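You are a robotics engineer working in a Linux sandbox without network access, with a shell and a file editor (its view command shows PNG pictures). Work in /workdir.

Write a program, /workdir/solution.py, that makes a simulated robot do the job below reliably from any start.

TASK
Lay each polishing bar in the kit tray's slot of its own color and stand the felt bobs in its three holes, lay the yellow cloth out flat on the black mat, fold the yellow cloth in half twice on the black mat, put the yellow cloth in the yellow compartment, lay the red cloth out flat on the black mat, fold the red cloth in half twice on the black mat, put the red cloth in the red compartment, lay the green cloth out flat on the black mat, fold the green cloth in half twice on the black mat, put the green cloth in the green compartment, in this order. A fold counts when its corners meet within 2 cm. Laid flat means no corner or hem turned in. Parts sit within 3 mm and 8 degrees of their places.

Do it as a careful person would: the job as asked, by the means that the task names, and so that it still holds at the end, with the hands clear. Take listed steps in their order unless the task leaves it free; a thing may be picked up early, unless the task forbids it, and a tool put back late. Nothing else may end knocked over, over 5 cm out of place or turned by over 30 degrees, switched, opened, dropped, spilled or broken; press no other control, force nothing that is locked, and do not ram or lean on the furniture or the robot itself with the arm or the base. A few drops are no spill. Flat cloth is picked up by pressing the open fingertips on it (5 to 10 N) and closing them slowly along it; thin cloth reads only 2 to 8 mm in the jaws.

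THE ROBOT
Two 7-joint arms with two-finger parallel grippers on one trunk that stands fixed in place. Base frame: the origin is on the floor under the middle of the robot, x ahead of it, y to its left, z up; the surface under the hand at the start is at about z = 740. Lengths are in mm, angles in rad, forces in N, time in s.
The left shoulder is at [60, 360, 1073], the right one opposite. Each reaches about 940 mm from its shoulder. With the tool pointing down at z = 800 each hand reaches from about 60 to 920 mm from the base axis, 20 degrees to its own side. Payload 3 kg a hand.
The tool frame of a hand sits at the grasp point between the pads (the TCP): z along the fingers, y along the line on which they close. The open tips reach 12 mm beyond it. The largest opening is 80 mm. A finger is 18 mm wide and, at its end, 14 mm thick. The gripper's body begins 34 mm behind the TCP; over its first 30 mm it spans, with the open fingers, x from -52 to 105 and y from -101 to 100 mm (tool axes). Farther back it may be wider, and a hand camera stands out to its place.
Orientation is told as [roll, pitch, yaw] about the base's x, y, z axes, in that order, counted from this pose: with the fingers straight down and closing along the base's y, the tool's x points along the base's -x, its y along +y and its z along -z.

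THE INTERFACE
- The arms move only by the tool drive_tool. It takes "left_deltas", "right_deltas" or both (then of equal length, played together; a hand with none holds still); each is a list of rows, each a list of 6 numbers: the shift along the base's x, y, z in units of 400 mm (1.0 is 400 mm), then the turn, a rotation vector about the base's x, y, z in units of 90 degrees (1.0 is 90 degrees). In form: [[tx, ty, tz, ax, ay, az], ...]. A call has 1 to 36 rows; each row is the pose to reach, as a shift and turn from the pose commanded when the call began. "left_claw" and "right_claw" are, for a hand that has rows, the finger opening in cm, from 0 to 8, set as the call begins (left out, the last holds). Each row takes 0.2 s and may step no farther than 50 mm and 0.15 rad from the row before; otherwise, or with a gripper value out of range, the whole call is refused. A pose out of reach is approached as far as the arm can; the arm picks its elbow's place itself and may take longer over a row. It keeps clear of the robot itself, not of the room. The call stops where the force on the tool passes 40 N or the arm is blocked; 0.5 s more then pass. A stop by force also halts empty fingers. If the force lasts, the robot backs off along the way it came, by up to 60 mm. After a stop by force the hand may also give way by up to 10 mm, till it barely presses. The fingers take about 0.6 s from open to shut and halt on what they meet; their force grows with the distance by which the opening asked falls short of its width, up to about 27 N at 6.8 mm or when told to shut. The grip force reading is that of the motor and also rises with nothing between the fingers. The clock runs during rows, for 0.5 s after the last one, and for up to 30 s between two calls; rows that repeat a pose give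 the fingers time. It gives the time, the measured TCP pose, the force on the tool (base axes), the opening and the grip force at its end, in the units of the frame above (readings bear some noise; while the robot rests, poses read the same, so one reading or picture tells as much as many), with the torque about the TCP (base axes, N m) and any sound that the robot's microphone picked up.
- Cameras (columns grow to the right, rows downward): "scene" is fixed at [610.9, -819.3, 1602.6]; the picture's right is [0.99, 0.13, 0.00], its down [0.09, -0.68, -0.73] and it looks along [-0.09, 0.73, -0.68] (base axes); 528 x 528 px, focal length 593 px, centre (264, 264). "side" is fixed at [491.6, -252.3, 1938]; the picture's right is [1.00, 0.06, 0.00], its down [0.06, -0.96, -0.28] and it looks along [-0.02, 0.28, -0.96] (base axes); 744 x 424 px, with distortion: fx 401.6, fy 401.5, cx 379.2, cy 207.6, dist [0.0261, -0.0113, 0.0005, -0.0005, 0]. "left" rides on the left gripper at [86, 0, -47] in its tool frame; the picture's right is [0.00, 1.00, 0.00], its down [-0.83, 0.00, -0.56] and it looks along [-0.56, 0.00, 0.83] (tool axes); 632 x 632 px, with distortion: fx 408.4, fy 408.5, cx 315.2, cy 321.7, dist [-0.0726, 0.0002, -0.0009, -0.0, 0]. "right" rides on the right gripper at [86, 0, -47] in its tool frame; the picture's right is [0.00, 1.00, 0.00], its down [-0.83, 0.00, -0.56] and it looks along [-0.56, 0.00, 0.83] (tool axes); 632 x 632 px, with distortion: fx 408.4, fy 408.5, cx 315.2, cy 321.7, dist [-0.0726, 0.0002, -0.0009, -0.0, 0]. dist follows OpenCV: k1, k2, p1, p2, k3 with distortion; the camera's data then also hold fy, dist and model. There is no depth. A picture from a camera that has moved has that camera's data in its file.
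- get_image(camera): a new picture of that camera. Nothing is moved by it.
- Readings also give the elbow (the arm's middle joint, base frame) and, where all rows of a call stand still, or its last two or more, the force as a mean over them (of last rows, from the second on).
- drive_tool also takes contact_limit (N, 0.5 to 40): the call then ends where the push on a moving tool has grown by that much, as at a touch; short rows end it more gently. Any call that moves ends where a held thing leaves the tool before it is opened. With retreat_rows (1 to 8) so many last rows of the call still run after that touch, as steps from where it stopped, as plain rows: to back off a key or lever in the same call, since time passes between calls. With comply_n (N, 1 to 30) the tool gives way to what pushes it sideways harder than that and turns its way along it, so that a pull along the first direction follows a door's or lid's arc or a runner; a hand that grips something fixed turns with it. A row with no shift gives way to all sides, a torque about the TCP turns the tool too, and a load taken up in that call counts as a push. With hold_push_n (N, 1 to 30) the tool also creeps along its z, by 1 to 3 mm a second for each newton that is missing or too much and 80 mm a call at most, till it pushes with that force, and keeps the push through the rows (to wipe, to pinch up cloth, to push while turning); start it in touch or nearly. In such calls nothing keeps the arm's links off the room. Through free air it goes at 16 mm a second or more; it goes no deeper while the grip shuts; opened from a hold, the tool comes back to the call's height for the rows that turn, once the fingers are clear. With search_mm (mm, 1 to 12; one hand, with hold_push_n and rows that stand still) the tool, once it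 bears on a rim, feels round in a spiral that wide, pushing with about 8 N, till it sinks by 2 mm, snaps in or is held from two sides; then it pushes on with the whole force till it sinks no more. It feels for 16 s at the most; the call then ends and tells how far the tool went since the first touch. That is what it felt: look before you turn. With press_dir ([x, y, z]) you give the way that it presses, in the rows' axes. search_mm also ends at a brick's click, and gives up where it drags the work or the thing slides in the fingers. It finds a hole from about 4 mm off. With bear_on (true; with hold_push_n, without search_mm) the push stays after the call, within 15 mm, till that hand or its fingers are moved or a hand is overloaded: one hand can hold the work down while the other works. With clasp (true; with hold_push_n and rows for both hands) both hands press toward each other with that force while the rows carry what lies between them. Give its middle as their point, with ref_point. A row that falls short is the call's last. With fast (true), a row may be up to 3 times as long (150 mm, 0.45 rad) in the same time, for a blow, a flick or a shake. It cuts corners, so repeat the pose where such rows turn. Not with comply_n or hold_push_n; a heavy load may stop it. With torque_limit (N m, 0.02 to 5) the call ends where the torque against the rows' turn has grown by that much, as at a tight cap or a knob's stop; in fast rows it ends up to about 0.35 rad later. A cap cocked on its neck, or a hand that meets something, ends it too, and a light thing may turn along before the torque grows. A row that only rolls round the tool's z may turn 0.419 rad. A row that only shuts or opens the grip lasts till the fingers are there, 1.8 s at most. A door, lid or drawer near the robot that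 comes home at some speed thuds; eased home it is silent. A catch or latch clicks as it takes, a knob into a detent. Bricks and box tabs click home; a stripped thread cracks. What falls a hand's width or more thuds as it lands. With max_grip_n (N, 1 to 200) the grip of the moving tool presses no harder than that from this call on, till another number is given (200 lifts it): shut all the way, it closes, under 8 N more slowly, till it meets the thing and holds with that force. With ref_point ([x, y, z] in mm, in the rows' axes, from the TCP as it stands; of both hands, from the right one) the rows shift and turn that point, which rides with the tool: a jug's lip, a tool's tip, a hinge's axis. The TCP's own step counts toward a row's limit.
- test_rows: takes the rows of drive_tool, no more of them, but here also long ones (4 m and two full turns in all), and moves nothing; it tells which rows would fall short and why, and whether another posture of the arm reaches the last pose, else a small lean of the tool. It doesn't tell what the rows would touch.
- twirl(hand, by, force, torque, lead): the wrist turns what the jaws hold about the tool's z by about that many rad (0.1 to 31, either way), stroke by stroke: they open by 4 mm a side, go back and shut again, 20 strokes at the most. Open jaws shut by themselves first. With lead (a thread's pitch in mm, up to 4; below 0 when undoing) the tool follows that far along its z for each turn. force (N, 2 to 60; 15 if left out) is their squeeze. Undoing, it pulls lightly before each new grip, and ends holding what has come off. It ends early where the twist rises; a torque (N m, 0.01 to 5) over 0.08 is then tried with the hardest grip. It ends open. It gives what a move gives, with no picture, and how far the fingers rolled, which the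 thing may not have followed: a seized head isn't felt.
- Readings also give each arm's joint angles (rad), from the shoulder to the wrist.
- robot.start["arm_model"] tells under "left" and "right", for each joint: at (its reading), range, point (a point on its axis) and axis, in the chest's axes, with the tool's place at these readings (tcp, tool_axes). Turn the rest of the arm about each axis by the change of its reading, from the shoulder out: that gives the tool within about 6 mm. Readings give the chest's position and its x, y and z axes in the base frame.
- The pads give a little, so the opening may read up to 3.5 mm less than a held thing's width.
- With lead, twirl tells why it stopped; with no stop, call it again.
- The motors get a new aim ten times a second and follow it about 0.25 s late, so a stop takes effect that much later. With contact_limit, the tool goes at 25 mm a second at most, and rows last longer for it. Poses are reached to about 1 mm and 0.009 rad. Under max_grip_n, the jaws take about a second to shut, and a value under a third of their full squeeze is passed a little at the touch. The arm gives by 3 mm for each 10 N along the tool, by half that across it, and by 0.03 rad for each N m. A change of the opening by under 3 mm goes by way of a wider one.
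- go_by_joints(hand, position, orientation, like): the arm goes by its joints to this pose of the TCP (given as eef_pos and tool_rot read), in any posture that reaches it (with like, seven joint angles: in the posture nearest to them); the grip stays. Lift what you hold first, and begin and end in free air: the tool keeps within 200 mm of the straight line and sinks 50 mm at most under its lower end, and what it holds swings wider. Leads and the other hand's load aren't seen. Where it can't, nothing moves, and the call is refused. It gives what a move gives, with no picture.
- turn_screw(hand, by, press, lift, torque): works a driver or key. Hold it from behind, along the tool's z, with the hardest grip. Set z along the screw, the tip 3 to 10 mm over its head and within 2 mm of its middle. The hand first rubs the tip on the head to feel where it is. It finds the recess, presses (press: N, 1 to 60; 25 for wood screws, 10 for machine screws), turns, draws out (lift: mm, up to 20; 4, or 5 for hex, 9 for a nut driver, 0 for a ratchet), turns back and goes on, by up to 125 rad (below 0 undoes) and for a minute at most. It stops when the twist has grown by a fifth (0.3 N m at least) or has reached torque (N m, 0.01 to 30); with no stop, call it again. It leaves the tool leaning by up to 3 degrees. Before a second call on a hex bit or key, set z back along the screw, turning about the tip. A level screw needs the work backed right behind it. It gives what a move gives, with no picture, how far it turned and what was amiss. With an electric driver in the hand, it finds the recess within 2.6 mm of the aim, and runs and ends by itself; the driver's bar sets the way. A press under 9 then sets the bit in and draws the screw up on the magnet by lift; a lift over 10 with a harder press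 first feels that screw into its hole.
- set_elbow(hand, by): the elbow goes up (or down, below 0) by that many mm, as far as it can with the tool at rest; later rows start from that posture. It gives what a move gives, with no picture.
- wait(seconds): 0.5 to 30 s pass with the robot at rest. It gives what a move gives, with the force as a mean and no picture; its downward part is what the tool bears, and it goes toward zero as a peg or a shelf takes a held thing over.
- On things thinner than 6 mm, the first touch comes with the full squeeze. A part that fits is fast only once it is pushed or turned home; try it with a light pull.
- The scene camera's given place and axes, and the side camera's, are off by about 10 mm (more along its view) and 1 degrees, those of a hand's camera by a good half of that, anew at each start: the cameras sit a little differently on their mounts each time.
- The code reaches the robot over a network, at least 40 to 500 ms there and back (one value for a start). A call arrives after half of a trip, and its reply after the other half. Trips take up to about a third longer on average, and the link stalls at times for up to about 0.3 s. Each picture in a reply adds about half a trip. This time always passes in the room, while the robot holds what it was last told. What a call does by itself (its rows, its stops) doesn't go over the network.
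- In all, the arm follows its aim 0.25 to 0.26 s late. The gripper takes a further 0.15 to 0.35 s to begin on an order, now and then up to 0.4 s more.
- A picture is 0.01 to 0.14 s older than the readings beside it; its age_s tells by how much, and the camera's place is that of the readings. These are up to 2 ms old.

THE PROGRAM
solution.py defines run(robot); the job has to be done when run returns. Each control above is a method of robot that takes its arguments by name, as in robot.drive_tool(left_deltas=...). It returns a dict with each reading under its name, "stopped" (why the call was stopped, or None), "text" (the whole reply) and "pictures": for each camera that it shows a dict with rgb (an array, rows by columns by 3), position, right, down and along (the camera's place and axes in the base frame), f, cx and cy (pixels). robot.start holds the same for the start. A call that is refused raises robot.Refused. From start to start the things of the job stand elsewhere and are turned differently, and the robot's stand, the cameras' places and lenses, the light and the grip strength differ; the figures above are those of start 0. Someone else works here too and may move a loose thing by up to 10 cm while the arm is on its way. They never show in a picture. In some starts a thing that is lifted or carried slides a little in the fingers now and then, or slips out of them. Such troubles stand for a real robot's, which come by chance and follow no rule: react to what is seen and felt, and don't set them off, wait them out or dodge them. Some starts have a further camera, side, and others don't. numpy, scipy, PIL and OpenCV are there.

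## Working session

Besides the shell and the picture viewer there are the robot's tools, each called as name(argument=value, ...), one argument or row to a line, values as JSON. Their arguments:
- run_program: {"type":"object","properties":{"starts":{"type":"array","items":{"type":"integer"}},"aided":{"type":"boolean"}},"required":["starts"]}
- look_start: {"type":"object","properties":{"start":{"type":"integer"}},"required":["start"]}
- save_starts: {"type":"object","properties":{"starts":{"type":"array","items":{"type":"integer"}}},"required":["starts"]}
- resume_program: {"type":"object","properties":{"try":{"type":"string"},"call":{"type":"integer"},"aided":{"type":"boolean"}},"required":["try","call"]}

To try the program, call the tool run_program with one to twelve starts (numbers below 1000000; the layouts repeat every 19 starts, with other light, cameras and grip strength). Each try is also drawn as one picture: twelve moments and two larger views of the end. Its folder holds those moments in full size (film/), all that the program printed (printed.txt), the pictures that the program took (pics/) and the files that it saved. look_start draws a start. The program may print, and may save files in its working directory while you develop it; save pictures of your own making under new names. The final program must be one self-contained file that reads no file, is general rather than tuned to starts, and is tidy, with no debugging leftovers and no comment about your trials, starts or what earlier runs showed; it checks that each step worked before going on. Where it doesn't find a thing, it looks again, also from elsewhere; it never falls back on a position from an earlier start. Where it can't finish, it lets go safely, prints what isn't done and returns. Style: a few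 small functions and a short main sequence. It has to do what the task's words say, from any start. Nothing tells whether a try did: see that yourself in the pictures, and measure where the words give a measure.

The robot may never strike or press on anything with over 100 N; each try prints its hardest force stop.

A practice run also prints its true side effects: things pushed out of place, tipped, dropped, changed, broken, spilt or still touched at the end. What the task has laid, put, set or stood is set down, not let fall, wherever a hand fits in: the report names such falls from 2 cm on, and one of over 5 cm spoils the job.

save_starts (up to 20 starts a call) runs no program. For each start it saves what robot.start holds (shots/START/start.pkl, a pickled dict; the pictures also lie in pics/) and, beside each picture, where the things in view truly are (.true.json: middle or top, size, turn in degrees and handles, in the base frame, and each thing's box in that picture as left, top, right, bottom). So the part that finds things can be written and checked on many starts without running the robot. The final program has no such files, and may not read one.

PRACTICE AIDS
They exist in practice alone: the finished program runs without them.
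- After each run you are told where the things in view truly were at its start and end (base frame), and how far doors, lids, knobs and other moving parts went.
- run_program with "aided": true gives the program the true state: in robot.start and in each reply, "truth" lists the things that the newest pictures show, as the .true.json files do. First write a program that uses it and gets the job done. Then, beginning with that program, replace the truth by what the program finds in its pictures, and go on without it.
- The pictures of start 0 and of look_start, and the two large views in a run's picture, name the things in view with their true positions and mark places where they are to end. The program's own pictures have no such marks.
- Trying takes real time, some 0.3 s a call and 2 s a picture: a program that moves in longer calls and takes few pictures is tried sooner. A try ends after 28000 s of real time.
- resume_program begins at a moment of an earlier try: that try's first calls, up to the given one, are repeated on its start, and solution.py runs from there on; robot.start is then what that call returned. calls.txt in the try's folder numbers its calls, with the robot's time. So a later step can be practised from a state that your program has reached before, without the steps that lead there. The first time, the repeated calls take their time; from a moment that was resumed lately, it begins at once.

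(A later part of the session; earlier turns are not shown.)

View /workdir/runs/039_start98/film.png

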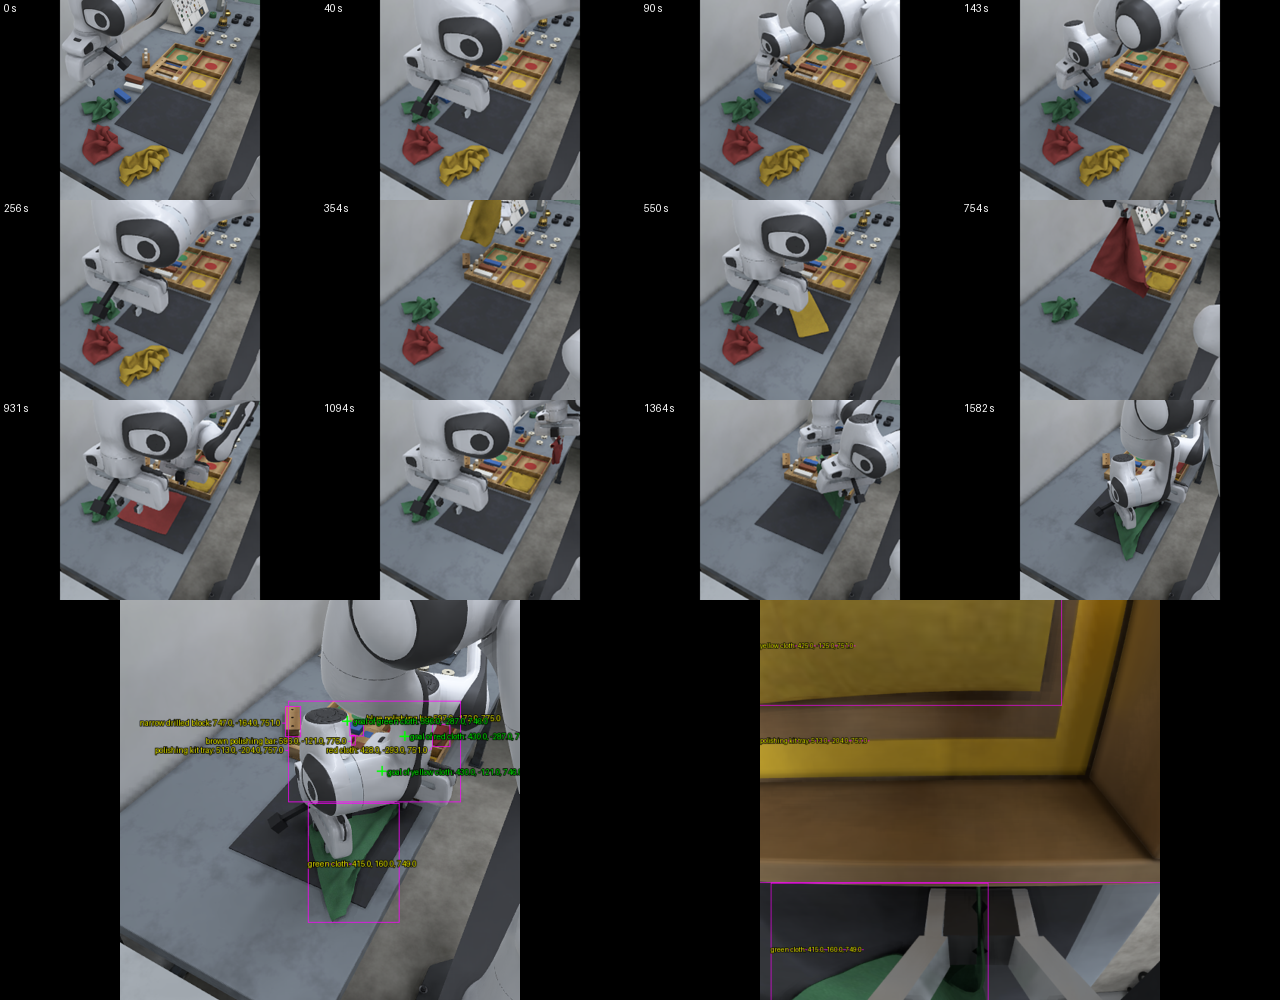

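View /workdir/runs/039_start99/film.png

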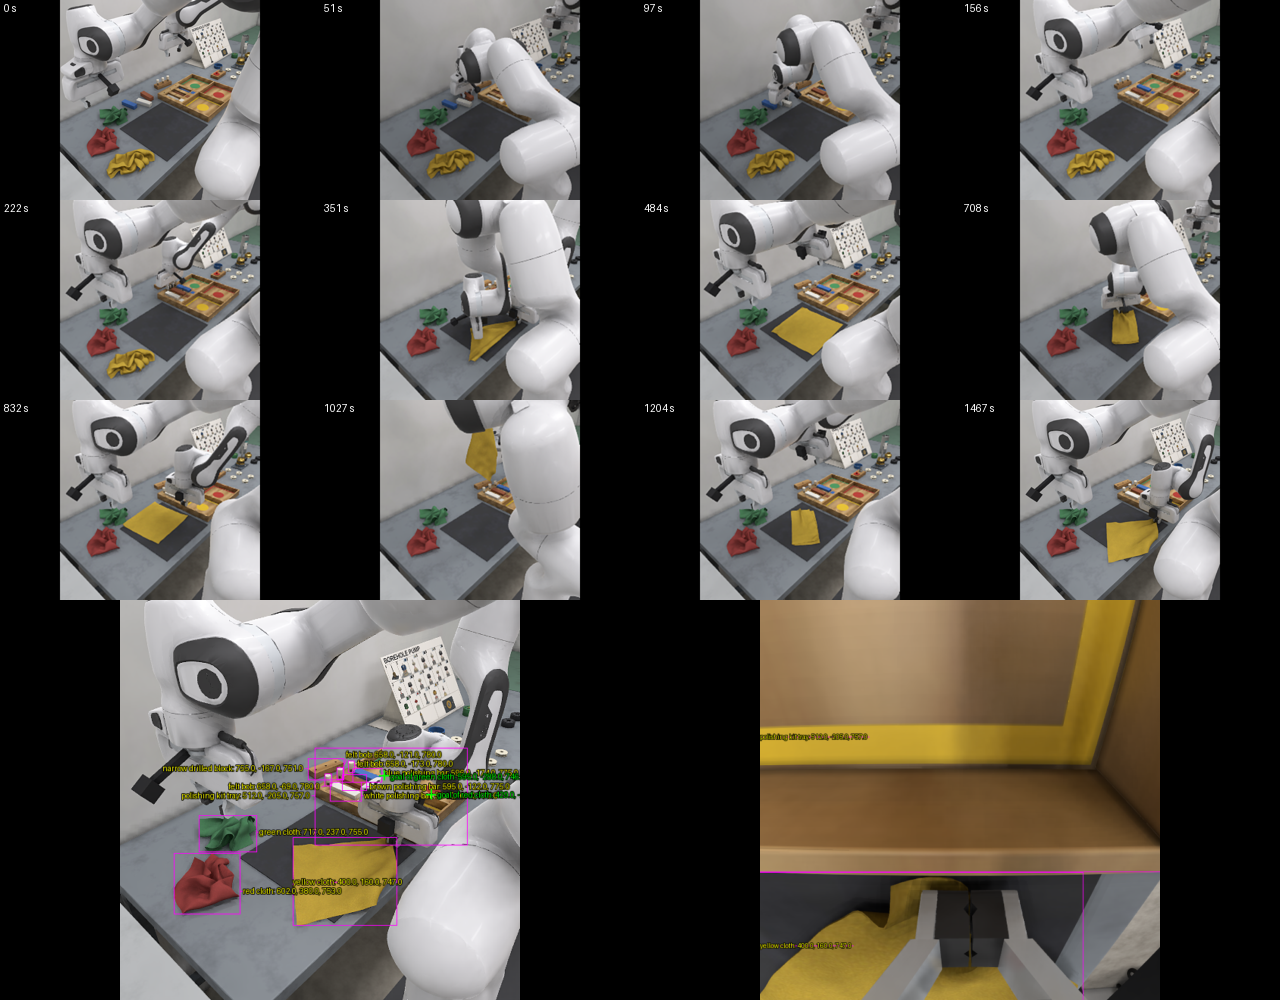

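```bash
cd /workdir; cmp solution.py old/v37/solution.py && echo final-is-v37; grep -n -E "open\(|pickle|truth|imwrite|\.save\(|Capped|CAP|STAGED|log\(|peek\(" solution.py; grep -n -E "^(import|from) " solution.py; grep -n "#" solution.py | head -30; python3 -c "import solution; print(callable(solution.run))"; tail -12 solution.py; for s in 98 99 100 101; do echo $s $(grep -c 'left the tool' runs/039_start$s/calls.txt); done
```

```text
final-is-v37
1181:    light = gaussian_filter1d(np.log(light + 5), 3, axis=0)
2:from collections import namedtuple
3:from itertools import combinations, product
5:import cv2
6:import numpy as np
7:from scipy.ndimage import gaussian_filter1d, map_coordinates
8:from scipy.optimize import least_squares
9:from scipy.signal import find_peaks
10:from scipy.spatial.distance import cdist
11:from scipy.spatial.transform import Rotation
12:from scipy.stats import siegelslopes
19:TIP = 12.0  # the fingertips reach this far beyond the TCP
20:COLOURS = {  # ranges of hue and saturation
30:# ---------------------------------------------------------------- geometry
74:# ---------------------------------------------------------------- pictures
200:# ---------------------------------------------------------------- the robot
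289:# ---------------------------------------------------------------- the mat and the cameras
292:EDGE_BLUR = 0.8  # a dark thing looks smaller than it is, and so this much farther away
293:CALIBRATION_VIEWS = ((0.0, 0.3, 400), (1.3, -0.05, 400), (2.3, 0.25, 370), (3.2, 0.6, 340))  # yaw, pitch, distance
382:# ---------------------------------------------------------------- getting about
386:          (-200, 0, 450, 0), (-200, 250, 450, 0), (-100, -400, 450, 0))  # dx, dy, distance, yaw
444:# ---------------------------------------------------------------- bars and bobs
446:# face: length, width and slack of the top as seen; levels: its likely heights; grip: the TCP's depth below it;
447:# sink: how deep the part goes into its seat; play: how far the top of a seated one may lie off the middle
455:CELLS = {"yellow": (-1, 0), "red": (-1, -1), "green": (0, -1)}  # counted from the cell with the slots
543:    for height in (38, 32):  # short, slow moves take up the play of the arm
728:# ---------------------------------------------------------------- seeing cloth
731:MEET = 17.5  # the corners of a fold are to lie no farther apart than this
838:# ---------------------------------------------------------------- handling cloth
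840:PINCH = 48.0  # the jaws' opening before a pinch
841:TUCK, HIGH_TUCK = -0.06, (0.1, -0.22)  # these leans keep the right hand's camera above the bars, and above the bobs
842:INSET, TAB = 14.0, 10.0  # a hem is pinched this far from its ends, and so much of it sticks out
843:NEAREST = 262.0  # the arms get no hem nearer to the robot than this
844:SKEW = 0.06  # a cloth laid at this angle leaves room for both arms at its near and far hems
954:# ---------------------------------------------------------------- spreading a cloth
956:HANG_AHEAD, HANG_HEIGHT = 495.0, 530.0  # there, before the robot and above the mat, both wrists turn freely
1150:# ---------------------------------------------------------------- folding and putting away
1152:HALF_DROP = (CLOTH - PINCH) / 2  # each half hangs this deep from a pinch on the middle line
1153:FOLD_YAW = PI / 4  # the first fold is laid this way, so that both arms reach the second
1154:CLAMP = 52.0  # the jaws' opening before they close over a packet's crease
1155:SKIM = 2.0  # the finger beyond the crease stands this much lower than the one on the packet
True
    return None


def run(robot):
    steps = [Step(f"laying the {colour} bar", lay_bar, check_bar, colour, 8) for colour in BAR_COLOURS]
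    steps += [Step(f"standing bob {count}", stand_bob, check_bobs, count, 6) for count in (1, 2, 3)]
    steps += [Step(f"packing the {colour} cloth", pack_cloth, check_cloth, colour, 24) for colour in CELLS]
    rig = Rig(robot)
    mat = set_up(rig)
    if mat is not None:
        steps = work_through(rig, mat, steps)
    print("not done: " + ", ".join(step.name for step in steps) if steps else "the kit is packed")
98 0
99 0
100 0
101 0
```

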